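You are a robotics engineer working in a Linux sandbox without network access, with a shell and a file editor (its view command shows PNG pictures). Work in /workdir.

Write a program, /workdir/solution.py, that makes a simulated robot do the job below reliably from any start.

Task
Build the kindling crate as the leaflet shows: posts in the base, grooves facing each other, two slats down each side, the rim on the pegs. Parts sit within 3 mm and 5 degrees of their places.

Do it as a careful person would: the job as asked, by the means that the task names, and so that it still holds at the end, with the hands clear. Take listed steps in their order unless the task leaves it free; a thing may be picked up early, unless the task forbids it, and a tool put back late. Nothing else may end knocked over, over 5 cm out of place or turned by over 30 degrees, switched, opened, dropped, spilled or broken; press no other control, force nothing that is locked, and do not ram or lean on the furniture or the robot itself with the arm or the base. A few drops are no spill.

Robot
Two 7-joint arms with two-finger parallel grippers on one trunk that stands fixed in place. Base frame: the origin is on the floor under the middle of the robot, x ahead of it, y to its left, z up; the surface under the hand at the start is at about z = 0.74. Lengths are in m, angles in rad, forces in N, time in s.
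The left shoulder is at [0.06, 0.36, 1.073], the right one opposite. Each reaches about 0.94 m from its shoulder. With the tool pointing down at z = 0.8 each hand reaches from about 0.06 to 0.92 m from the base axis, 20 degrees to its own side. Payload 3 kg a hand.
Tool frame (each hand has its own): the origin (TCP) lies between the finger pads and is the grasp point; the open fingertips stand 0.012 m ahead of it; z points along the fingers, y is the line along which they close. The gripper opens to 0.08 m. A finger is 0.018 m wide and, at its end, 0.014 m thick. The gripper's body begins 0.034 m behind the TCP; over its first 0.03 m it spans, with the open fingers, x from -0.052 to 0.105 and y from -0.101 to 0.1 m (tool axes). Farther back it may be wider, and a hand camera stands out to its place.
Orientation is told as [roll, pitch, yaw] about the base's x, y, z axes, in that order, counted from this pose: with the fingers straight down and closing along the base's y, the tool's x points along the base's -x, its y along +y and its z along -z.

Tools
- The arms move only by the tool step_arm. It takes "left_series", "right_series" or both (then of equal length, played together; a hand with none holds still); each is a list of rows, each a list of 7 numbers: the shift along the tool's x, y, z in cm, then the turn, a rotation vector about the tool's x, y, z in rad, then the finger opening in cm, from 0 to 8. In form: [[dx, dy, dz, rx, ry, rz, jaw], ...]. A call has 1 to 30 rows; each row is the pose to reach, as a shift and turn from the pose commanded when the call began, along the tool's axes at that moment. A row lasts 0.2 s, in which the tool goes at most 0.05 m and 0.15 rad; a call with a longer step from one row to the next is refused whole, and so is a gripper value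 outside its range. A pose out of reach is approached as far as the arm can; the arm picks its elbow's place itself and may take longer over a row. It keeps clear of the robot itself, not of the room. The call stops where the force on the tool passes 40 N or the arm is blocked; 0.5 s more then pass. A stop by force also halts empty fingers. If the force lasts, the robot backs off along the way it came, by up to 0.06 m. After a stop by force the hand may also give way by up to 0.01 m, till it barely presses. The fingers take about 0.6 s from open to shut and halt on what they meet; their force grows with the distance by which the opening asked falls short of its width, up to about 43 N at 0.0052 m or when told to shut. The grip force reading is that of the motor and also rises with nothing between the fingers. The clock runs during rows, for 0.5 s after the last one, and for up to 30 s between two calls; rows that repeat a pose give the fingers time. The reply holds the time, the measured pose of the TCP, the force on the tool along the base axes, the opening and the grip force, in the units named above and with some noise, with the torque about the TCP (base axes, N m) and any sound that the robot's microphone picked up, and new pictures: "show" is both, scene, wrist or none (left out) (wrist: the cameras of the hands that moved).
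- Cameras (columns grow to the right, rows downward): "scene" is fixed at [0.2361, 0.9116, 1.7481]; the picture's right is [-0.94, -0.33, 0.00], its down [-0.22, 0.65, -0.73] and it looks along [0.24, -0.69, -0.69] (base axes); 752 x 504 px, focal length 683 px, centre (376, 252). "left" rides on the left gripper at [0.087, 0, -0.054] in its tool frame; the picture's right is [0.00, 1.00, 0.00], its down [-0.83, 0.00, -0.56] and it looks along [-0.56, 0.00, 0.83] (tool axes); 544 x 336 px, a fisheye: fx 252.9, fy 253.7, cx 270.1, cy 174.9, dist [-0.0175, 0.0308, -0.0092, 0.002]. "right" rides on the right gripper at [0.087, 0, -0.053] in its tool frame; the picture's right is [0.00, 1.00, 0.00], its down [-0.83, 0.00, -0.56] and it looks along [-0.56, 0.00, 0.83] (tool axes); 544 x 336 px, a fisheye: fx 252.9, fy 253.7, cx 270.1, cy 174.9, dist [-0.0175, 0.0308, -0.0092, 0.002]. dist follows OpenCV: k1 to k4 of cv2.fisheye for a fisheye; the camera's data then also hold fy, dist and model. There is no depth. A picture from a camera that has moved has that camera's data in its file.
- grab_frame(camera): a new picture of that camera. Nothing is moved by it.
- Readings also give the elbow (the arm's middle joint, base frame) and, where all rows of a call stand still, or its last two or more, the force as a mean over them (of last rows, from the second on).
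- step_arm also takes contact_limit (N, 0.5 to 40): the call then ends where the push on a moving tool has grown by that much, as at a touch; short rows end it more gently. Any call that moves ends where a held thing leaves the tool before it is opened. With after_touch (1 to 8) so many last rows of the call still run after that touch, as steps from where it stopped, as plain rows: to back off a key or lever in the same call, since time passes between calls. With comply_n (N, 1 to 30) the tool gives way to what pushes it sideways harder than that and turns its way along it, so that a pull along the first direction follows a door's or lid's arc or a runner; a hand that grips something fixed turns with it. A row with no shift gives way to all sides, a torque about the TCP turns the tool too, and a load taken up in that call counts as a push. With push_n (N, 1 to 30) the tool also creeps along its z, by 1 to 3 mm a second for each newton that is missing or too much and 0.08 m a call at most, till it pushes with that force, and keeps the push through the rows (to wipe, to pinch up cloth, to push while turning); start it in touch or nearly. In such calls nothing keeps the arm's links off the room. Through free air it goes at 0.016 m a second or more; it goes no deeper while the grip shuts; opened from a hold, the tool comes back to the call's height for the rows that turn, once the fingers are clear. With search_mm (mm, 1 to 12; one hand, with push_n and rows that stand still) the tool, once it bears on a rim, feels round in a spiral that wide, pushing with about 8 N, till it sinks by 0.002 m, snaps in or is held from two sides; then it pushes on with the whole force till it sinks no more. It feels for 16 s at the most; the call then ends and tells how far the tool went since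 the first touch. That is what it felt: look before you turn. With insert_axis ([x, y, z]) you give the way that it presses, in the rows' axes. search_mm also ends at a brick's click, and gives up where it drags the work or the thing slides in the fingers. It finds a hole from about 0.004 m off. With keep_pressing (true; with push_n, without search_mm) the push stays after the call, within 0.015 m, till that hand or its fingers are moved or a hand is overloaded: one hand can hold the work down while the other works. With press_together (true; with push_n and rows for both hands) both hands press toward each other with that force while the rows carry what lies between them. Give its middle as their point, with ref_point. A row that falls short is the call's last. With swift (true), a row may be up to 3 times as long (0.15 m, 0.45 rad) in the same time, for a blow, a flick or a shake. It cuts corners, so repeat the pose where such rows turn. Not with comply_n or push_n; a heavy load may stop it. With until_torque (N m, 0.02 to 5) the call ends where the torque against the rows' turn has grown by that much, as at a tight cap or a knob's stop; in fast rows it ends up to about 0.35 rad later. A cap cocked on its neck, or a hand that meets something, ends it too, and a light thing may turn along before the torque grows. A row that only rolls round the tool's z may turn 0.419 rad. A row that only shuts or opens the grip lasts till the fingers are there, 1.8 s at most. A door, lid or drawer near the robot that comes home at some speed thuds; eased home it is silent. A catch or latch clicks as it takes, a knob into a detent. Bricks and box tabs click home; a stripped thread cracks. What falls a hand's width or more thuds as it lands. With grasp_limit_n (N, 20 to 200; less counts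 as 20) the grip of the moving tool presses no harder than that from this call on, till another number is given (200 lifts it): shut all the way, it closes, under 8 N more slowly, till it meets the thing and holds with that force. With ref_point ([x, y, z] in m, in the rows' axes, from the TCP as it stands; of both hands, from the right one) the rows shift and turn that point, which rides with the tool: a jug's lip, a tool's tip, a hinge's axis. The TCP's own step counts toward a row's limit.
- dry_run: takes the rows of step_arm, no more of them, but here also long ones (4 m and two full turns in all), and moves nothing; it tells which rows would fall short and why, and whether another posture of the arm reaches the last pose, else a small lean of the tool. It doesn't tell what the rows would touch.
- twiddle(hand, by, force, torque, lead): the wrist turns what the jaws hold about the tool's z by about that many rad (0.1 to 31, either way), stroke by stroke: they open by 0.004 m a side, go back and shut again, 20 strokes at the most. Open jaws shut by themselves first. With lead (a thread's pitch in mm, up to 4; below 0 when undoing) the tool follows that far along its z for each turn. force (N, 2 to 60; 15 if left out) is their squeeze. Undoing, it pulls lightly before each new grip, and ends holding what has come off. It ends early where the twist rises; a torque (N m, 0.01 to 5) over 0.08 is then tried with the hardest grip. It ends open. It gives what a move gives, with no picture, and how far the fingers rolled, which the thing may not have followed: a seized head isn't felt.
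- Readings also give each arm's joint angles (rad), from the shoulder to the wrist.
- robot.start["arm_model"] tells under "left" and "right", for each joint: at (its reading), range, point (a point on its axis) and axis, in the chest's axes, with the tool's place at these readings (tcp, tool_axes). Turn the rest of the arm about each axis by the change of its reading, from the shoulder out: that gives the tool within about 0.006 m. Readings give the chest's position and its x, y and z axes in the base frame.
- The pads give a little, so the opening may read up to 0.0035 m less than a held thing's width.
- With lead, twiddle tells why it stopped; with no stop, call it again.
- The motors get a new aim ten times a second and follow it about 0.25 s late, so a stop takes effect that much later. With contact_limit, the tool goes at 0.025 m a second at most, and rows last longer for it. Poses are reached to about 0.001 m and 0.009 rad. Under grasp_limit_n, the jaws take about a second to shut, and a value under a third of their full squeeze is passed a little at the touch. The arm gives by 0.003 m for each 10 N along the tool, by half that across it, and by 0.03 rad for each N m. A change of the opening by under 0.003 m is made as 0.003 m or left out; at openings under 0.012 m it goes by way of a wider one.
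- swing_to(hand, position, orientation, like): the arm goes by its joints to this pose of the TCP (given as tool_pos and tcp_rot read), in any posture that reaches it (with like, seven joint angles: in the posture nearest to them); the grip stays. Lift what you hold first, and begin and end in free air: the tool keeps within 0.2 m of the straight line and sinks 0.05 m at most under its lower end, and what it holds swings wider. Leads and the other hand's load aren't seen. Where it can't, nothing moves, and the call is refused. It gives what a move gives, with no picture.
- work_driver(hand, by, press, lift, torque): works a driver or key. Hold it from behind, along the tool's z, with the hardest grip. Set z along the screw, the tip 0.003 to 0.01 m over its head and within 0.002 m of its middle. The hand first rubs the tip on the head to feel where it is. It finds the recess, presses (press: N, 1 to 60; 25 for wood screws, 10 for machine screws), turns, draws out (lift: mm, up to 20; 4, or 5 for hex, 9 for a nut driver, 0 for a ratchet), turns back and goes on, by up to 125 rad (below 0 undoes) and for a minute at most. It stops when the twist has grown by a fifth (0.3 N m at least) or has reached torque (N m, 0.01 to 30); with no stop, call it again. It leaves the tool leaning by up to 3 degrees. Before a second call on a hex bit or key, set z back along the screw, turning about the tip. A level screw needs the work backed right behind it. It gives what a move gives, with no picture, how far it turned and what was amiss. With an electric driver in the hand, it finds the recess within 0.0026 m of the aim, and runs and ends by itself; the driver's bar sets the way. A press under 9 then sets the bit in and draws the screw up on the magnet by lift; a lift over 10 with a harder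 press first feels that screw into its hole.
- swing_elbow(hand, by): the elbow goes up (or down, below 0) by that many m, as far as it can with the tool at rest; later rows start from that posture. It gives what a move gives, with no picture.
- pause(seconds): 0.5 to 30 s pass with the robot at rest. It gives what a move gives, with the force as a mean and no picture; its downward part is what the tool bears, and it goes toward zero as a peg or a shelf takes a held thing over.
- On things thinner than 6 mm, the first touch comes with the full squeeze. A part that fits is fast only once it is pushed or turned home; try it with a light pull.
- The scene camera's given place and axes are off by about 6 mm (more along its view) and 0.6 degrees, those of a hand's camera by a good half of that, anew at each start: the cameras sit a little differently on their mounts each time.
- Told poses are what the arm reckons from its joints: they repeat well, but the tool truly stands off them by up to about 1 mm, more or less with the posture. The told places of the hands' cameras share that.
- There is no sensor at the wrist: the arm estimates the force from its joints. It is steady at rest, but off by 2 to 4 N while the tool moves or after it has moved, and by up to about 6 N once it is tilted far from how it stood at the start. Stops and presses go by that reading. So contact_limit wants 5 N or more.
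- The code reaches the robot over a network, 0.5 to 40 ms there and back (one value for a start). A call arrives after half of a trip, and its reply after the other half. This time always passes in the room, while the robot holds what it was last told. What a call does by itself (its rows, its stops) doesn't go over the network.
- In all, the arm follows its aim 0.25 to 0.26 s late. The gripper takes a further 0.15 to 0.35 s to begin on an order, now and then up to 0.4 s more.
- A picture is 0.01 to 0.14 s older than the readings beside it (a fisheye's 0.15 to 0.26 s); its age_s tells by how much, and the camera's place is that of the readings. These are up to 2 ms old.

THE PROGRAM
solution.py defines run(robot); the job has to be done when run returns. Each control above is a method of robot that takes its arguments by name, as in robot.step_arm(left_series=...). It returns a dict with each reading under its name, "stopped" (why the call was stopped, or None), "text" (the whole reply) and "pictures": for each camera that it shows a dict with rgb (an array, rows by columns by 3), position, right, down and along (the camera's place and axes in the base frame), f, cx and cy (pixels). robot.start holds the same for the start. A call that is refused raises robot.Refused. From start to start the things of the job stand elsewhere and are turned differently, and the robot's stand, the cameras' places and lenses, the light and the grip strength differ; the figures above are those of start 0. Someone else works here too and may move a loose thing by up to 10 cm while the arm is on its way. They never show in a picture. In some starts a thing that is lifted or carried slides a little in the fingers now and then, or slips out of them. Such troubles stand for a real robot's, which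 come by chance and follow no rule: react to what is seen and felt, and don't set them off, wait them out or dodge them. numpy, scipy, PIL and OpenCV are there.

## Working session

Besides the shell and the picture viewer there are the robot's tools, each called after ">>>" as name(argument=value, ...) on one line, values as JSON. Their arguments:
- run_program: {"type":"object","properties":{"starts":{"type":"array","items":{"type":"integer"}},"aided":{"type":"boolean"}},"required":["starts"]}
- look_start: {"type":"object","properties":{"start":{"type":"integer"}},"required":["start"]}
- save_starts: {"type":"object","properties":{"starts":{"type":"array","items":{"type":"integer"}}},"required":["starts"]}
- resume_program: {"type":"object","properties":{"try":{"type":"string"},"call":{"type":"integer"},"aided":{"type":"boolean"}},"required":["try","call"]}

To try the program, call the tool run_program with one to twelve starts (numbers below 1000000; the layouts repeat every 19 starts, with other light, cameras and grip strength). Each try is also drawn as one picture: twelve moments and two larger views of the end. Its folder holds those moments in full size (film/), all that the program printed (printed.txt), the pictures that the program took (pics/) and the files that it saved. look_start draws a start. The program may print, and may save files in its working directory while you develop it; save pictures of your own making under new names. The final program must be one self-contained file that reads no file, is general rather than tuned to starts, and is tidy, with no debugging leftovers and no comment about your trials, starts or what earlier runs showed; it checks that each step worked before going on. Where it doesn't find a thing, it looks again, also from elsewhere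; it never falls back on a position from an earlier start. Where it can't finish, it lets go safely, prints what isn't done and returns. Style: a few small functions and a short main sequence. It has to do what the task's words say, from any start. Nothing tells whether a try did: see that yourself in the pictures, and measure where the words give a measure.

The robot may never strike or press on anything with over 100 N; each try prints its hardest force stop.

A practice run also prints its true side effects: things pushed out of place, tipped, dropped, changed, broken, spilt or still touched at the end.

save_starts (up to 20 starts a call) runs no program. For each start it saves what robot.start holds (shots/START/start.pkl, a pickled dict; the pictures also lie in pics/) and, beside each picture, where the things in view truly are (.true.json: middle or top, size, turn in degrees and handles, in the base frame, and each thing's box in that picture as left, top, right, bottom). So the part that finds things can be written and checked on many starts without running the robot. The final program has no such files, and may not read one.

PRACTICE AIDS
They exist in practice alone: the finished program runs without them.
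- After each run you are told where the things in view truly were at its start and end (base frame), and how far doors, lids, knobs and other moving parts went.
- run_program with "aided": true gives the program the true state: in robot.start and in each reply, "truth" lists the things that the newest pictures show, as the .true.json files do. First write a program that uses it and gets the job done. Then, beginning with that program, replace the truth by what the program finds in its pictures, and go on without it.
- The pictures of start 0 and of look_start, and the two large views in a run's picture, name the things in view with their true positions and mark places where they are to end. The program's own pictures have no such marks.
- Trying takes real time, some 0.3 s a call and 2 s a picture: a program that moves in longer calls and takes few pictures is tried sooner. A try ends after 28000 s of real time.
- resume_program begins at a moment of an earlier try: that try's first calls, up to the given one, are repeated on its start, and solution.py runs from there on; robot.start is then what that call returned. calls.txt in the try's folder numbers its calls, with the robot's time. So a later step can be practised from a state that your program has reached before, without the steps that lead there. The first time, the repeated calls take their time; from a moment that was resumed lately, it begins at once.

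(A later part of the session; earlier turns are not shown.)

>>> run_program(starts=[122,123,124,125,126,127,128,129,130,131,132,133])

```text
start 122: the program ran to its end; ended at 1067 s after 548 calls; force stops 0; side effects: none; picture: runs/027_start122/film.png
truly, at the start (base frame, m): crate base middle [0.73, 0.106, 0.749], turned 178.0 degrees; grooved post middle [0.428, 0.488, 0.803], turned 116.0 degrees; grooved post middle [0.531, 0.265, 0.803], turned 165.0 degrees; grooved post middle [0.619, 0.253, 0.803], turned 125.0 degrees; grooved post middle [0.452, 0.28, 0.803], turned -117.0 degrees; long slat middle [0.59, -0.157, 0.762], turned 89.0 degrees; long slat middle [0.55, -0.197, 0.762], turned -83.0 degrees; long slat middle [0.689, -0.092, 0.762], turned -98.0 degrees; long slat middle [0.828, -0.229, 0.762], turned -174.0 degrees; short slat middle [0.468, 0.008, 0.762], turned 180.0 degrees; short slat middle [0.774, -0.073, 0.762], turned 87.0 degrees; short slat middle [0.913, 0.144, 0.762], turned -99.0 degrees; short slat middle [0.864, -0.167, 0.762], turned 11.0 degrees; crate rim middle [0.799, 0.382, 0.748], turned 65.0 degrees
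truly, at the end (base frame, m): crate base middle [0.689, 0.103, 0.749], turned 179.0 degrees; grooved post middle [0.787, 0.036, 0.805], turned 89.0 degrees; grooved post middle [0.587, 0.04, 0.805], turned -1.0 degrees; grooved post middle [0.791, 0.166, 0.805], turned 178.0 degrees; grooved post middle [0.591, 0.171, 0.805], turned -92.0 degrees; long slat middle [0.69, 0.168, 0.78], turned 179.0 degrees; long slat middle [0.687, 0.038, 0.824], turned -1.0 degrees; long slat middle [0.687, 0.038, 0.78], turned -1.0 degrees; long slat middle [0.691, 0.168, 0.824], turned 179.0 degrees; short slat middle [0.589, 0.105, 0.78], turned 88.0 degrees; short slat middle [0.589, 0.105, 0.824], turned 88.0 degrees; short slat middle [0.789, 0.1, 0.78], turned -91.0 degrees; short slat middle [0.789, 0.101, 0.824], turned 89.0 degrees; crate rim middle [0.689, 0.103, 0.855], turned 179.0 degrees
Trying again: a short slat slid in the fingers.
Trying again: a short slat slid in the fingers.
Trying again: a rim caught on its way in.
The crate is built.

start 123: the program ran to its end; ended at 892 s after 456 calls; force stops 0; side effects: none; picture: runs/027_start123/film.png
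truly, at the start (base frame, m): crate base middle [0.561, 0.122, 0.749], turned -93.0 degrees; grooved post middle [0.497, 0.479, 0.803], turned -96.0 degrees; grooved post middle [0.784, 0.181, 0.803], turned 65.0 degrees; grooved post middle [0.526, 0.365, 0.803], turned -82.0 degrees; grooved post middle [0.742, 0.113, 0.803], turned -89.0 degrees; long slat middle [0.476, -0.21, 0.762], turned -88.0 degrees; long slat middle [0.529, -0.231, 0.762], turned -99.0 degrees; long slat middle [0.308, -0.031, 0.762], turned 73.0 degrees; long slat middle [0.657, -0.145, 0.762], turned -111.0 degrees; short slat middle [0.747, -0.141, 0.762], turned -103.0 degrees; short slat middle [0.636, -0.435, 0.762], turned -28.0 degrees; short slat middle [0.802, 0.009, 0.762], turned 96.0 degrees; short slat middle [0.584, -0.197, 0.762], turned 94.0 degrees; crate rim middle [0.731, 0.468, 0.748], turned -65.0 degrees
truly, at the end (base frame, m): crate base middle [0.561, 0.12, 0.749], turned -93.0 degrees; grooved post middle [0.502, 0.224, 0.805], turned -95.0 degrees; grooved post middle [0.62, 0.017, 0.805], turned 87.0 degrees; grooved post middle [0.49, 0.024, 0.805], turned -4.0 degrees; grooved post middle [0.632, 0.216, 0.805], turned 177.0 degrees; long slat middle [0.496, 0.123, 0.824], turned -94.0 degrees; long slat middle [0.626, 0.116, 0.824], turned -94.0 degrees; long slat middle [0.496, 0.124, 0.78], turned 86.0 degrees; long slat middle [0.626, 0.116, 0.78], turned -94.0 degrees; short slat middle [0.554, 0.021, 0.78], turned -3.0 degrees; short slat middle [0.554, 0.021, 0.824], turned -3.0 degrees; short slat middle [0.568, 0.22, 0.824], turned -3.0 degrees; short slat middle [0.567, 0.219, 0.78], turned -3.0 degrees; crate rim middle [0.561, 0.12, 0.855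], turned -93.0 degrees
Trying again: a short slat slid in the fingers.
The crate is built.

start 124: the program ran to its end; ended at 993 s after 496 calls; force stops 0; side effects: none; picture: runs/027_start124/film.png
truly, at the start (base frame, m): crate base middle [0.609, 0.091, 0.749], turned -90.0 degrees; grooved post middle [0.599, 0.3, 0.803], turned -31.0 degrees; grooved post middle [0.589, 0.515, 0.803], turned -141.0 degrees; grooved post middle [0.801, 0.229, 0.803], turned -179.0 degrees; grooved post middle [0.443, 0.184, 0.803], turned 114.0 degrees; long slat middle [0.385, -0.057, 0.762], turned -32.0 degrees; long slat middle [0.809, -0.327, 0.762], turned -159.0 degrees; long slat middle [0.493, -0.226, 0.762], turned 139.0 degrees; long slat middle [0.812, 0.089, 0.762], turned -93.0 degrees; short slat middle [0.721, -0.09, 0.762], turned 1.0 degrees; short slat middle [0.761, 0.127, 0.762], turned 86.0 degrees; short slat middle [0.534, -0.097, 0.762], turned 12.0 degrees; short slat middle [0.685, -0.14, 0.762], turned 177.0 degrees; crate rim middle [0.788, 0.463, 0.748], turned 70.0 degrees
truly, at the end (base frame, m): crate base middle [0.609, 0.091, 0.749], turned -90.0 degrees; grooved post middle [0.543, -0.009, 0.805], turned 0.0 degrees; grooved post middle [0.544, 0.192, 0.805], turned -90.0 degrees; grooved post middle [0.675, 0.191, 0.805], turned 179.0 degrees; grooved post middle [0.674, -0.009, 0.805], turned 90.0 degrees; long slat middle [0.544, 0.091, 0.78], turned -90.0 degrees; long slat middle [0.544, 0.091, 0.824], turned -90.0 degrees; long slat middle [0.674, 0.091, 0.78], turned 90.0 degrees; long slat middle [0.674, 0.09, 0.824], turned 90.0 degrees; short slat middle [0.608, -0.009, 0.78], turned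 0.0 degrees; short slat middle [0.609, 0.192, 0.78], turned 0.0 degrees; short slat middle [0.608, 0.192, 0.824], turned 180.0 degrees; short slat middle [0.608, -0.009, 0.824], turned 180.0 degrees; crate rim middle [0.609, 0.092, 0.855], turned -90.0 degrees
Trying again: a post caught on its way in.
Trying again: a short slat slid in the fingers.
Trying again: a short slat slid in the fingers.
The crate is built.

start 125: the program ran to its end; ended at 936 s after 481 calls; force stops 0; side effects: none; picture: runs/027_start125/film.png
truly, at the start (base frame, m): crate base middle [0.583, -0.041, 0.749], turned -90.0 degrees; grooved post middle [0.552, 0.134, 0.803], turned -7.0 degrees; grooved post middle [0.452, 0.011, 0.803], turned -85.0 degrees; grooved post middle [0.426, 0.107, 0.803], turned 180.0 degrees; grooved post middle [0.518, 0.233, 0.803], turned 167.0 degrees; long slat middle [0.611, -0.329, 0.762], turned -69.0 degrees; long slat middle [0.764, -0.487, 0.762], turned 95.0 degrees; long slat middle [0.468, -0.325, 0.762], turned -30.0 degrees; long slat middle [0.729, 0.017, 0.762], turned 113.0 degrees; short slat middle [0.831, -0.227, 0.762], turned 122.0 degrees; short slat middle [0.825, -0.097, 0.762], turned -89.0 degrees; short slat middle [0.908, -0.384, 0.762], turned -56.0 degrees; short slat middle [0.734, -0.273, 0.762], turned -111.0 degrees; crate rim middle [0.752, 0.277, 0.748], turned 90.0 degrees
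truly, at the end (base frame, m): crate base middle [0.584, -0.041, 0.749], turned -90.0 degrees; grooved post middle [0.518, 0.059, 0.805], turned -91.0 degrees; grooved post middle [0.648, 0.059, 0.805], turned -180.0 degrees; grooved post middle [0.518, -0.142, 0.805], turned 0.0 degrees; grooved post middle [0.648, -0.141, 0.805], turned 90.0 degrees; long slat middle [0.518, -0.042, 0.78], turned -90.0 degrees; long slat middle [0.649, -0.042, 0.78], turned 90.0 degrees; long slat middle [0.518, -0.042, 0.824], turned -90.0 degrees; long slat middle [0.648, -0.042, 0.824], turned 90.0 degrees; short slat middle [0.582, 0.059, 0.78], turned -180.0 degrees; short slat middle [0.583, -0.142, 0.824], turned -180.0 degrees; short slat middle [0.584, 0.059, 0.824], turned 0.0 degrees; short slat middle [0.583, -0.141, 0.78], turned 0.0 degrees; crate rim middle [0.584, -0.042, 0.855], turned 90.0 degrees
Trying again: a short slat slid in the fingers.
Trying again: a short slat slid in the fingers.
Trying again: a short slat slid in the fingers.
The crate is built.

start 126: the program ran to its end; ended at 961 s after 492 calls; force stops 0; side effects: none; picture: runs/027_start126/film.png
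truly, at the start (base frame, m): crate base middle [0.674, 0.102, 0.749], turned -91.0 degrees; grooved post middle [0.617, 0.497, 0.803], turned -105.0 degrees; grooved post middle [0.545, 0.173, 0.803], turned 71.0 degrees; grooved post middle [0.592, 0.373, 0.803], turned 162.0 degrees; grooved post middle [0.795, 0.482, 0.803], turned -176.0 degrees; long slat middle [0.821, -0.116, 0.762], turned -16.0 degrees; long slat middle [0.515, -0.193, 0.762], turned -101.0 degrees; long slat middle [0.684, -0.14, 0.762], turned -85.0 degrees; long slat middle [0.849, 0.029, 0.762], turned 113.0 degrees; short slat middle [0.504, 0.068, 0.762], turned 158.0 degrees; short slat middle [0.911, -0.299, 0.762], turned 160.0 degrees; short slat middle [0.593, -0.133, 0.762], turned 50.0 degrees; short slat middle [0.796, -0.241, 0.762], turned 115.0 degrees; crate rim middle [0.868, 0.312, 0.748], turned -91.0 degrees
truly, at the end (base frame, m): crate base middle [0.674, 0.102, 0.749], turned -90.0 degrees; grooved post middle [0.738, 0.001, 0.805], turned 90.0 degrees; grooved post middle [0.608, 0.002, 0.805], turned 0.0 degrees; grooved post middle [0.609, 0.202, 0.805], turned -91.0 degrees; grooved post middle [0.739, 0.201, 0.805], turned -180.0 degrees; long slat middle [0.739, 0.1, 0.824], turned 90.0 degrees; long slat middle [0.739, 0.101, 0.78], turned -90.0 degrees; long slat middle [0.609, 0.101, 0.824], turned -90.0 degrees; long slat middle [0.608, 0.102, 0.78], turned 90.0 degrees; short slat middle [0.674, 0.202, 0.78], turned 0.0 degrees; short slat middle [0.675, 0.202, 0.824], turned 180.0 degrees; short slat middle [0.673, 0.002, 0.824], turned 180.0 degrees; short slat middle [0.673, 0.002, 0.78], turned 180.0 degrees; crate rim middle [0.674, 0.102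, 0.855], turned 90.0 degrees
Trying again: a long slat slid in the fingers.
Trying again: a long slat slid in the fingers.
Trying again: a long slat slid in the fingers.
The crate is built.

start 127: the program ran to its end; ended at 878 s after 454 calls; force stops 0; side effects: none; picture: runs/027_start127/film.png
truly, at the start (base frame, m): crate base middle [0.617, 0.005, 0.749], turned -99.0 degrees; grooved post middle [0.472, 0.012, 0.803], turned 4.0 degrees; grooved post middle [0.425, 0.123, 0.803], turned -124.0 degrees; grooved post middle [0.489, 0.335, 0.803], turned -172.0 degrees; grooved post middle [0.525, 0.507, 0.803], turned -166.0 degrees; long slat middle [0.377, -0.067, 0.762], turned -89.0 degrees; long slat middle [0.752, -0.465, 0.762], turned -12.0 degrees; long slat middle [0.575, -0.296, 0.762], turned 132.0 degrees; long slat middle [0.77, 0.033, 0.762], turned 85.0 degrees; short slat middle [0.863, -0.267, 0.762], turned -73.0 degrees; short slat middle [0.722, -0.2, 0.762], turned -5.0 degrees; short slat middle [0.705, -0.323, 0.762], turned 158.0 degrees; short slat middle [0.41, -0.251, 0.762], turned 55.0 degrees; crate rim middle [0.809, 0.335, 0.748], turned -9.0 degrees
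truly, at the end (base frame, m): crate base middle [0.619, 0.004, 0.749], turned -99.0 degrees; grooved post middle [0.571, 0.113, 0.805], turned -100.0 degrees; grooved post middle [0.699, 0.092, 0.805], turned 171.0 degrees; grooved post middle [0.667, -0.105, 0.805], turned 81.0 degrees; grooved post middle [0.539, -0.085, 0.805], turned -9.0 degrees; long slat middle [0.554, 0.014, 0.78], turned -99.0 degrees; long slat middle [0.683, -0.007, 0.78], turned 81.0 degrees; long slat middle [0.683, -0.007, 0.824], turned 81.0 degrees; short slat middle [0.634, 0.103, 0.824], turned 171.0 degrees; short slat middle [0.635, 0.102, 0.78], turned -9.0 degrees; short slat middle [0.602, -0.095, 0.824], turned 171.0 degrees; short slat middle [0.602, -0.095, 0.78], turned 171.0 degrees; crate rim middle [0.619, 0.004, 0.855], turned 81.0 degrees
Trying again: a short slat slid in the fingers.
The crate is built.

start 128: the program ran to its end; ended at 904 s after 463 calls; force stops 0; side effects: none; picture: runs/027_start128/film.png
truly, at the start (base frame, m): crate base middle [0.434, 0.066, 0.749], turned -170.0 degrees; grooved post middle [0.65, 0.05, 0.803], turned -11.0 degrees; grooved post middle [0.338, 0.453, 0.803], turned -110.0 degrees; grooved post middle [0.443, 0.212, 0.803], turned -91.0 degrees; grooved post middle [0.381, 0.276, 0.803], turned -90.0 degrees; long slat middle [0.583, -0.21, 0.762], turned -88.0 degrees; long slat middle [0.366, -0.212, 0.762], turned -68.0 degrees; long slat middle [0.626, -0.283, 0.762], turned 91.0 degrees; long slat middle [0.737, 0.147, 0.762], turned 81.0 degrees; short slat middle [0.804, -0.02, 0.762], turned 58.0 degrees; short slat middle [0.734, -0.247, 0.762], turned -170.0 degrees; short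 slat middle [0.655, -0.102, 0.762], turned -104.0 degrees; short slat middle [0.806, -0.337, 0.762], turned 171.0 degrees; crate rim middle [0.624, 0.387, 0.748], turned -99.0 degrees
truly, at the end (base frame, m): crate base middle [0.434, 0.067, 0.749], turned -170.0 degrees; grooved post middle [0.325, 0.113, 0.805], turned -81.0 degrees; grooved post middle [0.544, 0.02, 0.805], turned 100.0 degrees; grooved post middle [0.522, 0.148, 0.805], turned -169.0 degrees; grooved post middle [0.347, -0.015, 0.805], turned 10.0 degrees; long slat middle [0.445, 0.002, 0.824], turned -170.0 degrees; long slat middle [0.445, 0.003, 0.78], turned -170.0 degrees; long slat middle [0.424, 0.131, 0.824], turned 10.0 degrees; long slat middle [0.423, 0.131, 0.78], turned -170.0 degrees; short slat middle [0.533, 0.083, 0.824], turned 100.0 degrees; short slat middle [0.533, 0.083, 0.78], turned -80.0 degrees; short slat middle [0.336, 0.049, 0.78], turned -80.0 degrees; short slat middle [0.336, 0.049, 0.824], turned 100.0 degrees; crate rim middle [0.435, 0.067, 0.855], turned -170.0 degrees
Trying again: a short slat slid in the fingers.
Trying again: a short slat slid in the fingers.
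The crate is built.

start 129: the program ran to its end; ended at 926 s after 474 calls; force stops 0; side effects: none; picture: runs/027_start129/film.png
truly, at the start (base frame, m): crate base middle [0.588, 0.091, 0.749], turned -97.0 degrees; grooved post middle [0.348, 0.228, 0.803], turned -49.0 degrees; grooved post middle [0.483, 0.287, 0.803], turned -32.0 degrees; grooved post middle [0.3, 0.401, 0.803], turned 94.0 degrees; grooved post middle [0.444, 0.381, 0.803], turned -56.0 degrees; long slat middle [0.511, -0.179, 0.762], turned -78.0 degrees; long slat middle [0.326, 0.047, 0.762], turned -96.0 degrees; long slat middle [0.581, -0.145, 0.762], turned 86.0 degrees; long slat middle [0.627, -0.163, 0.762], turned -85.0 degrees; short slat middle [0.757, 0.02, 0.762], turned 143.0 degrees; short slat middle [0.758, -0.202, 0.762], turned 135.0 degrees; short slat middle [0.858, -0.296, 0.762], turned -75.0 degrees; short slat middle [0.597, -0.363, 0.762], turned 109.0 degrees; crate rim middle [0.644, 0.411, 0.748], turned 74.0 degrees; leaflet middle [0.931, 0.159, 0.873], turned -85.0 degrees
truly, at the end (base frame, m): crate base middle [0.587, 0.091, 0.749], turned -97.0 degrees; grooved post middle [0.64, -0.016, 0.805], turned 83.0 degrees; grooved post middle [0.511, -0.001, 0.805], turned -6.0 degrees; grooved post middle [0.534, 0.198, 0.805], turned -97.0 degrees; grooved post middle [0.663, 0.183, 0.805], turned 174.0 degrees; long slat middle [0.652, 0.083, 0.78], turned -96.0 degrees; long slat middle [0.522, 0.098, 0.78], turned -97.0 degrees; long slat middle [0.523, 0.098, 0.824], turned 84.0 degrees; long slat middle [0.652, 0.082, 0.824], turned -97.0 degrees; short slat middle [0.598, 0.19, 0.78], turned -7.0 degrees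; short slat middle [0.575, -0.008, 0.78], turned 174.0 degrees; short slat middle [0.598, 0.189, 0.824], turned 173.0 degrees; short slat middle [0.575, -0.008, 0.824], turned 174.0 degrees; crate rim middle [0.587, 0.091, 0.855], turned -97.0 degrees
Trying again: a long slat slid in the fingers.
Trying again: a rim caught on its way in.
The crate is built.

start 130: the program ran to its end; ended at 917 s after 481 calls; force stops 0; side effects: none; picture: runs/027_start130/film.png
truly, at the start (base frame, m): crate base middle [0.627, 0.123, 0.749], turned 171.0 degrees; grooved post middle [0.502, 0.574, 0.803], turned -74.0 degrees; grooved post middle [0.397, 0.34, 0.803], turned -26.0 degrees; grooved post middle [0.371, 0.249, 0.803], turned 69.0 degrees; grooved post middle [0.31, 0.377, 0.803], turned -120.0 degrees; long slat middle [0.457, -0.264, 0.762], turned -22.0 degrees; long slat middle [0.627, -0.098, 0.762], turned 82.0 degrees; long slat middle [0.765, -0.186, 0.762], turned 178.0 degrees; long slat middle [0.41, 0.062, 0.762], turned 66.0 degrees; short slat middle [0.7, -0.336, 0.762], turned 50.0 degrees; short slat middle [0.795, 0.187, 0.762], turned 98.0 degrees; short slat middle [0.764, -0.105, 0.762], turned -79.0 degrees; short slat middle [0.673, -0.246, 0.762], turned 160.0 degrees; crate rim middle [0.699, 0.445, 0.748], turned 56.0 degrees
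truly, at the end (base frame, m): crate base middle [0.627, 0.123, 0.749], turned 171.0 degrees; grooved post middle [0.538, 0.202, 0.805], turned -99.0 degrees; grooved post middle [0.518, 0.073, 0.805], turned -9.0 degrees; grooved post middle [0.716, 0.043, 0.805], turned 82.0 degrees; grooved post middle [0.736, 0.172, 0.805], turned 171.0 degrees; long slat middle [0.636, 0.187, 0.824], turned -9.0 degrees; long slat middle [0.617, 0.058, 0.78], turned 171.0 degrees; long slat middle [0.616, 0.058, 0.824], turned 171.0 degrees; long slat middle [0.636, 0.187, 0.78], turned 171.0 degrees; short slat middle [0.726, 0.107, 0.78], turned 81.0 degrees; short slat middle [0.726, 0.108, 0.824], turned 81.0 degrees; short slat middle [0.529, 0.138, 0.78], turned -99.0 degrees; short slat middle [0.529, 0.137, 0.824], turned 81.0 degrees; crate rim middle [0.627, 0.123, 0.855], turned -8.0 degrees
Trying again: a short slat slid in the fingers.
Trying again: a short slat slid in the fingers.
The crate is built.

start 131: the program ran to its end; ended at 828 s after 434 calls; force stops 0; side effects: none; picture: runs/027_start131/film.png
truly, at the start (base frame, m): crate base middle [0.387, -0.03, 0.749], turned 176.0 degrees; grooved post middle [0.513, 0.126, 0.803], turned -50.0 degrees; grooved post middle [0.358, 0.304, 0.803], turned -175.0 degrees; grooved post middle [0.461, 0.321, 0.803], turned 117.0 degrees; grooved post middle [0.523, 0.323, 0.803], turned 107.0 degrees; long slat middle [0.586, -0.428, 0.762], turned -149.0 degrees; long slat middle [0.693, -0.313, 0.762], turned 92.0 degrees; long slat middle [0.337, -0.274, 0.762], turned 149.0 degrees; long slat middle [0.527, -0.27, 0.762], turned 29.0 degrees; short slat middle [0.807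, -0.011, 0.762], turned -73.0 degrees; short slat middle [0.752, -0.008, 0.762], turned 83.0 degrees; short slat middle [0.59, -0.019, 0.762], turned -39.0 degrees; short slat middle [0.888, -0.295, 0.762], turned -126.0 degrees; crate rim middle [0.688, 0.267, 0.748], turned 91.0 degrees; leaflet middle [0.952, 0.008, 0.873], turned -90.0 degrees
truly, at the end (base frame, m): crate base middle [0.386, -0.029, 0.749], turned 177.0 degrees; grooved post middle [0.29, 0.042, 0.805], turned -93.0 degrees; grooved post middle [0.482, -0.099, 0.805], turned 87.0 degrees; grooved post middle [0.282, -0.088, 0.805], turned -3.0 degrees; grooved post middle [0.49, 0.031, 0.805], turned 176.0 degrees; long slat middle [0.389, 0.037, 0.78], turned 177.0 degrees; long slat middle [0.389, 0.037, 0.824], turned -3.0 degrees; long slat middle [0.381, -0.093, 0.824], turned 177.0 degrees; long slat middle [0.382, -0.093, 0.78], turned -3.0 degrees; short slat middle [0.286, -0.023, 0.824], turned -94.0 degrees; short slat middle [0.286, -0.022, 0.78], turned 87.0 degrees; short slat middle [0.486, -0.034, 0.78], turned -93.0 degrees; short slat middle [0.486, -0.034, 0.824], turned -93.0 degrees; crate rim middle [0.386, -0.029, 0.855], turned 177.0 degrees
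The crate is built.

start 132: the program ran to its end; ended at 1106 s after 545 calls; force stops 0; side effects: none; picture: runs/027_start132/film.png
truly, at the start (base frame, m): crate base middle [0.572, -0.016, 0.749], turned -179.0 degrees; grooved post middle [0.452, -0.169, 0.803], turned -165.0 degrees; grooved post middle [0.39, 0.145, 0.803], turned 29.0 degrees; grooved post middle [0.496, 0.255, 0.803], turned 118.0 degrees; grooved post middle [0.623, 0.136, 0.803], turned -81.0 degrees; long slat middle [0.476, -0.283, 0.762], turned 46.0 degrees; long slat middle [0.58, -0.308, 0.762], turned 91.0 degrees; long slat middle [0.729, -0.099, 0.762], turned -93.0 degrees; long slat middle [0.666, -0.276, 0.762], turned -131.0 degrees; short slat middle [0.811, 0.007, 0.762], turned 174.0 degrees; short slat middle [0.838, -0.098, 0.762], turned -156.0 degrees; short slat middle [0.829, -0.195, 0.762], turned -133.0 degrees; short slat middle [0.699, -0.427, 0.762], turned -11.0 degrees; crate rim middle [0.715, 0.329, 0.748], turned -166.0 degrees
truly, at the end (base frame, m): crate base middle [0.572, -0.015, 0.749], turned -179.0 degrees; grooved post middle [0.474, -0.083, 0.805], turned 1.0 degrees; grooved post middle [0.673, -0.078, 0.805], turned 91.0 degrees; grooved post middle [0.67, 0.052, 0.805], turned -179.0 degrees; grooved post middle [0.47, 0.047, 0.805], turned -88.0 degrees; long slat middle [0.573, -0.08, 0.78], turned 1.0 degrees; long slat middle [0.569, 0.05, 0.824], turned 1.0 degrees; long slat middle [0.573, -0.08, 0.824], turned -178.0 degrees; long slat middle [0.57, 0.05, 0.78], turned -179.0 degrees; short slat middle [0.472, -0.019, 0.824], turned -88.0 degrees; short slat middle [0.672, -0.012, 0.824], turned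 -89.0 degrees; short slat middle [0.472, -0.017, 0.78], turned -89.0 degrees; short slat middle [0.672, -0.012, 0.78], turned -89.0 degrees; crate rim middle [0.572, -0.016, 0.855], turned -178.0 degrees
Trying again: stopped in row 5 (left hand): the held thing left the tool; the commanded pose is now the measured one.
Found a post that had fallen.
Found a post that had fallen.
The crate is built.

start 133: the program ran to its end; ended at 2076 s after 946 calls; force stops 0; side effects: none; picture: runs/027_start133/film.png
truly, at the start (base frame, m): crate base middle [0.518, -0.1, 0.749], turned 4.0 degrees; grooved post middle [0.578, 0.062, 0.803], turned 63.0 degrees; grooved post middle [0.508, 0.271, 0.803], turned -61.0 degrees; grooved post middle [0.507, 0.102, 0.803], turned -118.0 degrees; grooved post middle [0.393, 0.377, 0.803], turned 55.0 degrees; long slat middle [0.374, -0.399, 0.762], turned 70.0 degrees; long slat middle [0.766, -0.315, 0.762], turned -147.0 degrees; long slat middle [0.74, -0.006, 0.762], turned 91.0 degrees; long slat middle [0.594, -0.304, 0.762], turned -97.0 degrees; short slat middle [0.413, -0.243, 0.762], turned -21.0 degrees; short slat middle [0.776, -0.193, 0.762], turned 84.0 degrees; short slat middle [0.486, -0.324, 0.762], turned -146.0 degrees; short slat middle [0.618, -0.476, 0.762], turned -54.0 degrees; crate rim middle [0.699, 0.269, 0.748], turned -143.0 degrees
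truly, at the end (base frame, m): crate base middle [0.517, -0.1, 0.749], turned 4.0 degrees; grooved post middle [0.612, -0.028, 0.805], turned -177.0 degrees; grooved post middle [0.621, -0.158, 0.805], turned 94.0 degrees; grooved post middle [0.413, -0.042, 0.805], turned -86.0 degrees; grooved post middle [0.422, -0.171, 0.805], turned 4.0 degrees; long slat middle [0.521, -0.164, 0.78], turned 4.0 degrees; long slat middle [0.512, -0.034, 0.78], turned -176.0 degrees; long slat middle [0.521, -0.165, 0.824], turned 4.0 degrees; long slat middle [0.512, -0.035, 0.824], turned -176.0 degrees; short slat middle [0.617, -0.092, 0.824], turned 94.0 degrees; short slat middle [0.417, -0.107, 0.824], turned 94.0 degrees; short slat middle [0.417, -0.106, 0.78], turned -86.0 degrees; short slat middle [0.617, -0.093, 0.78], turned -86.0 degrees; crate rim middle [0.517, -0.1, 0.855], turned 4.0 degrees
Trying again: stopped in row 20 (left hand): the held thing left the tool; the commanded pose is now the measured one.
Found a post that had fallen.
Trying again: stopped in row 3 (left hand): the held thing left the tool; the commanded pose is now the measured one.
Found a long slat that had fallen.
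Found a short slat that had fallen.
Found a post that had fallen.
Trying again: a short slat slid in the fingers.
Trying again: a short slat slid in the fingers.
Trying again: stopped in row 3 (right hand): the held thing left the tool; the commanded pose is now the measured one.
Found a short slat that had fallen.
Trying again: a short slat caught on its way in.
Trying again: a short slat caught on its way in.
Trying again: a short slat caught on its way in.
Trying again: a short slat caught on its way in.
Trying again: the left hand fell short.
Trying again: a short slat slid in the fingers.
Trying again: a rim is not where it was.
The crate is built.
```

```bash
cd /workdir && md5sum solution.py && wc -l solution.py && ls runs | tail -15 && ls runs/027_start127 runs/027_start127/film && ls runs/027_start127/pics | tail -8 && cat runs/027_start127/printed.txt
```

```text
472e7c62348135e906b6a239e7675c56  solution.py
1724 solution.py
mock4
mock4_drop4
mock4_drop7
mock5_drop2
mock5_drop4
mock5_drop7
mock6
mock6_drop7
mock7
mock7_drop3
mock8
mock9_drop3
mock9_drop4
mock9_drop7
mock9_shove2
runs/027_start127:
calls.txt
film
film.png
pics
printed.txt
solution.py

runs/027_start127/film:
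00_0s.png
01_31s.png
02_74s.png
03_106s.png
04_156s.png
05_196s.png
06_285s.png
07_357s.png
08_498s.png
09_619s.png
10_814s.png
11_878s.png
488_left.json
488_left.png
493_left.json
493_left.png
499_left.json
499_left.png
501_left.json
501_left.png
Trying again: a short slat slid in the fingers.
The crate is built.
```

View /workdir/runs/027_start127/film.png

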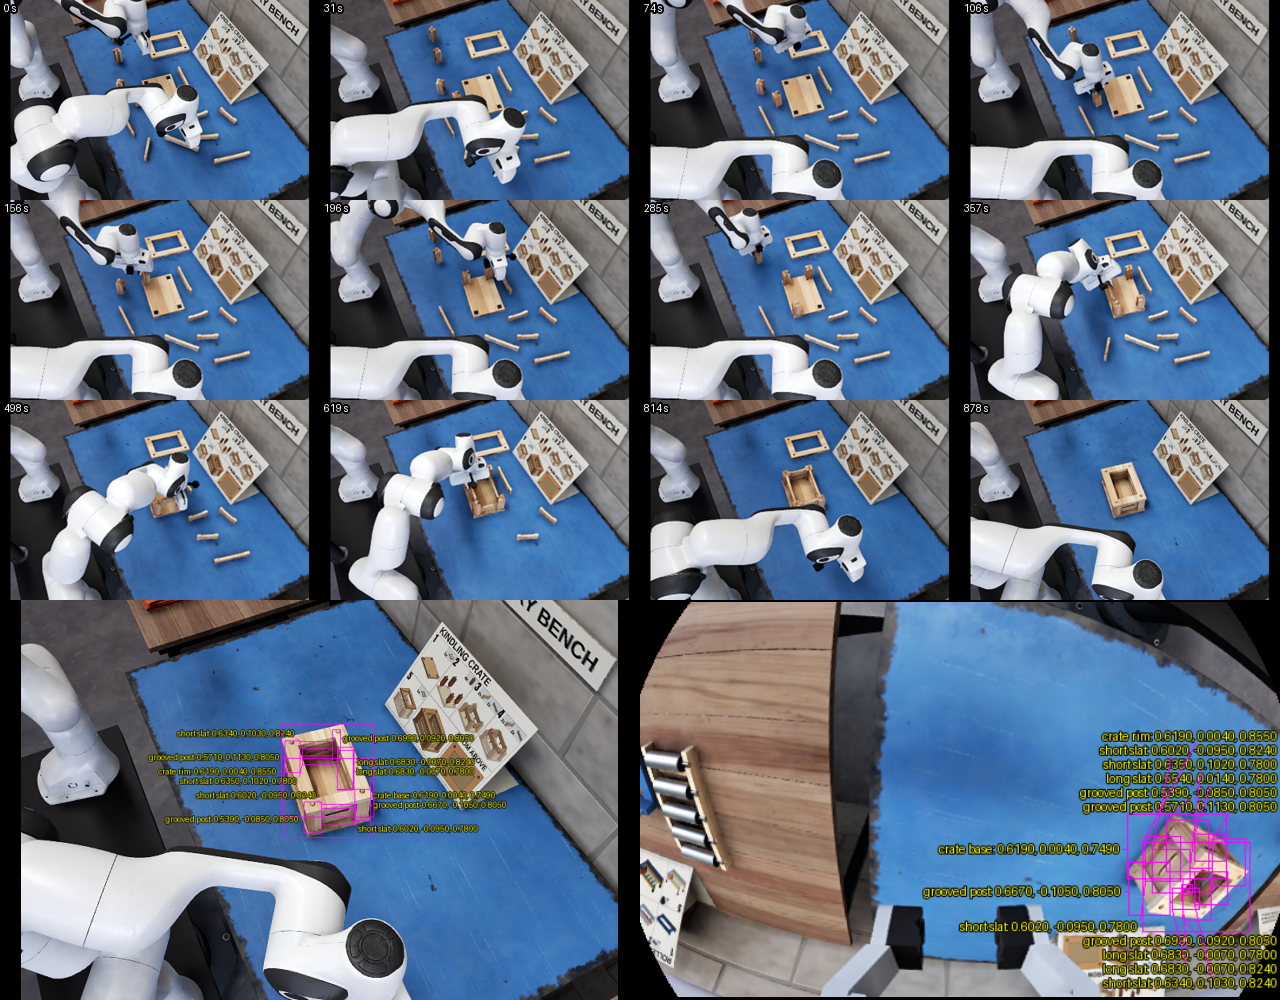

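```bash
cd /workdir && ls runs/027_start127/pics/*.png | tail -14 && python3 -c "
from PIL import Image
import glob
fs=sorted(glob.glob('runs/027_start127/pics/*.png'))[-16:]
W=Image.new('RGB',(544*4,336*4))
for i,f in enumerate(fs):
    W.paste(Image.open(f).resize((544,336)),(544*(i%4),336*(i//4)))
W.save('/tmp/v127.png')
"
```

```text
runs/027_start127/pics/449_left.png
runs/027_start127/pics/452_right.png
runs/027_start127/pics/455_right.png
runs/027_start127/pics/459_right.png
runs/027_start127/pics/465_right.png
runs/027_start127/pics/467_right.png
runs/027_start127/pics/474_left.png
runs/027_start127/pics/477_left.png
runs/027_start127/pics/481_left.png
runs/027_start127/pics/485_left.png
runs/027_start127/pics/488_left.png
runs/027_start127/pics/493_left.png
runs/027_start127/pics/499_left.png
runs/027_start127/pics/501_left.png
```

View /tmp/v127.png

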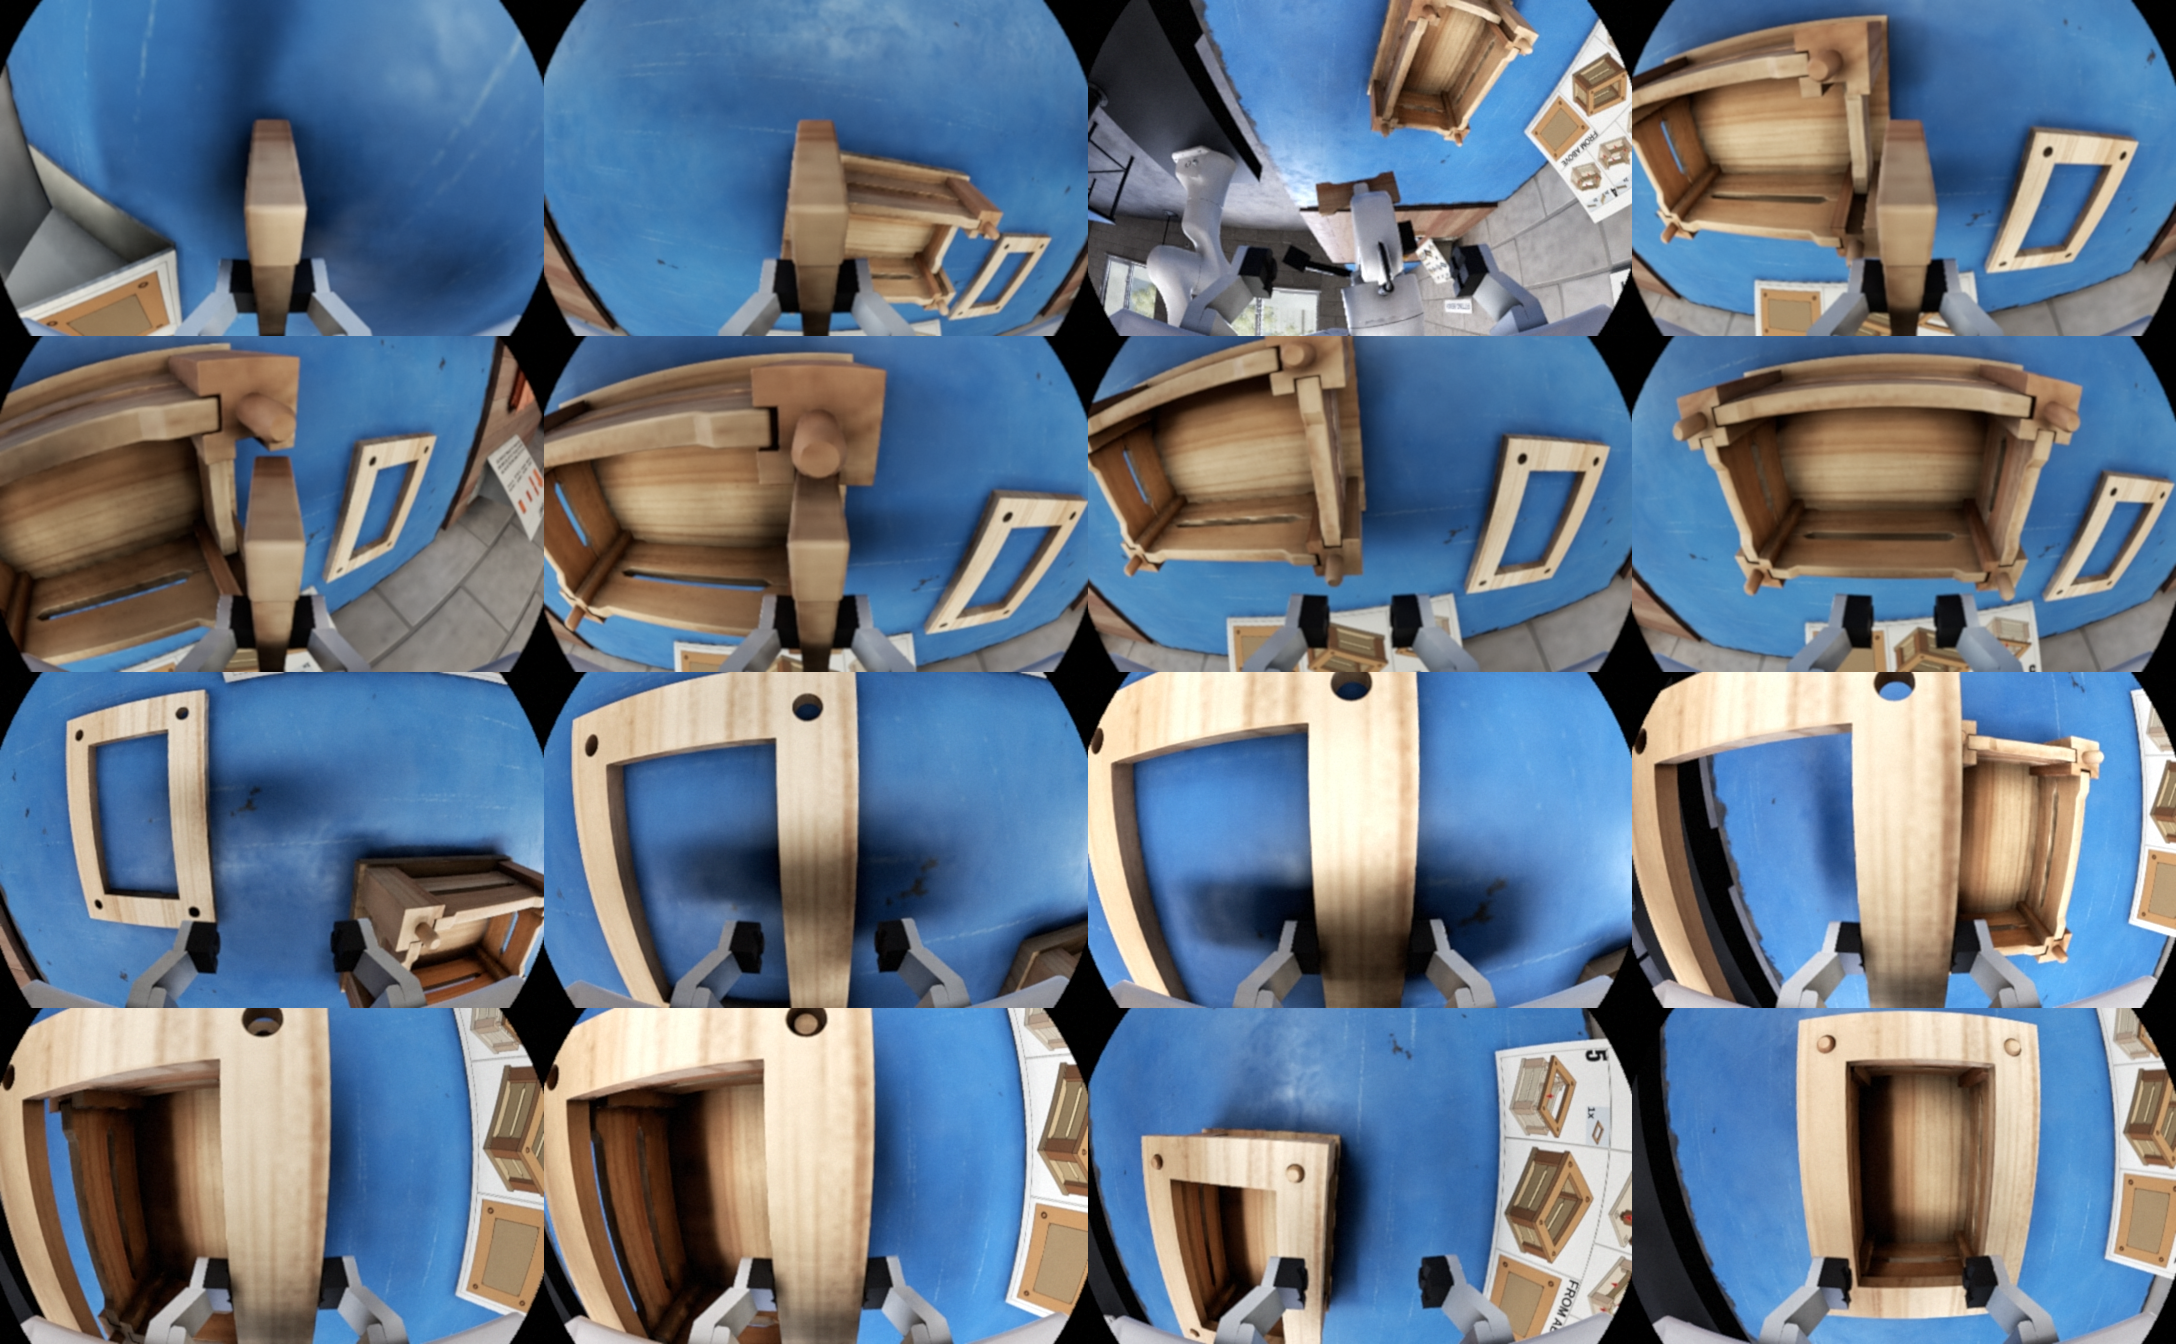

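```bash
cd /workdir && for d in runs/027_start*; do echo "== $d $(cmp -s $d/solution.py solution.py && echo same)"; sort $d/printed.txt | uniq -c; done; grep -nE "open\(|pickle|np\.load|imread|imwrite|truth" solution.py; sed -n '/^def run/,$p' solution.py
```

```text
== runs/027_start122 same
      1 The crate is built.
      1 Trying again: a rim caught on its way in.
      2 Trying again: a short slat slid in the fingers.
== runs/027_start123 same
      1 The crate is built.
      1 Trying again: a short slat slid in the fingers.
== runs/027_start124 same
      1 The crate is built.
      1 Trying again: a post caught on its way in.
      2 Trying again: a short slat slid in the fingers.
== runs/027_start125 same
      1 The crate is built.
      3 Trying again: a short slat slid in the fingers.
== runs/027_start126 same
      1 The crate is built.
      3 Trying again: a long slat slid in the fingers.
== runs/027_start127 same
      1 The crate is built.
      1 Trying again: a short slat slid in the fingers.
== runs/027_start128 same
      1 The crate is built.
      2 Trying again: a short slat slid in the fingers.
== runs/027_start129 same
      1 The crate is built.
      1 Trying again: a long slat slid in the fingers.
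      1 Trying again: a rim caught on its way in.
== runs/027_start130 same
      1 The crate is built.
      2 Trying again: a short slat slid in the fingers.
== runs/027_start131 same
      1 The crate is built.
== runs/027_start132 same
      2 Found a post that had fallen.
      1 The crate is built.
      1 Trying again: stopped in row 5 (left hand): the held thing left the tool; the commanded pose is now the measured one.
== runs/027_start133 same
      1 Found a long slat that had fallen.
      2 Found a post that had fallen.
      2 Found a short slat that had fallen.
      1 The crate is built.
      1 Trying again: a rim is not where it was.
      4 Trying again: a short slat caught on its way in.
      3 Trying again: a short slat slid in the fingers.
      1 Trying again: stopped in row 20 (left hand): the held thing left the tool; the commanded pose is now the measured one.
      1 Trying again: stopped in row 3 (left hand): the held thing left the tool; the commanded pose is now the measured one.
      1 Trying again: stopped in row 3 (right hand): the held thing left the tool; the commanded pose is now the measured one.
      1 Trying again: the left hand fell short.
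def run(robot):
    job = Job(robot)
    while job.due() and fill_one(job):
        pass
    for hand in job.hands:
        withdraw(job, hand)
    undone = [slot.shape.name for course in COURSES for slot in job.open_slots(course)]
    print(f"Not done; still to be built in: {', '.join(undone)}." if undone else "The crate is built.")
```

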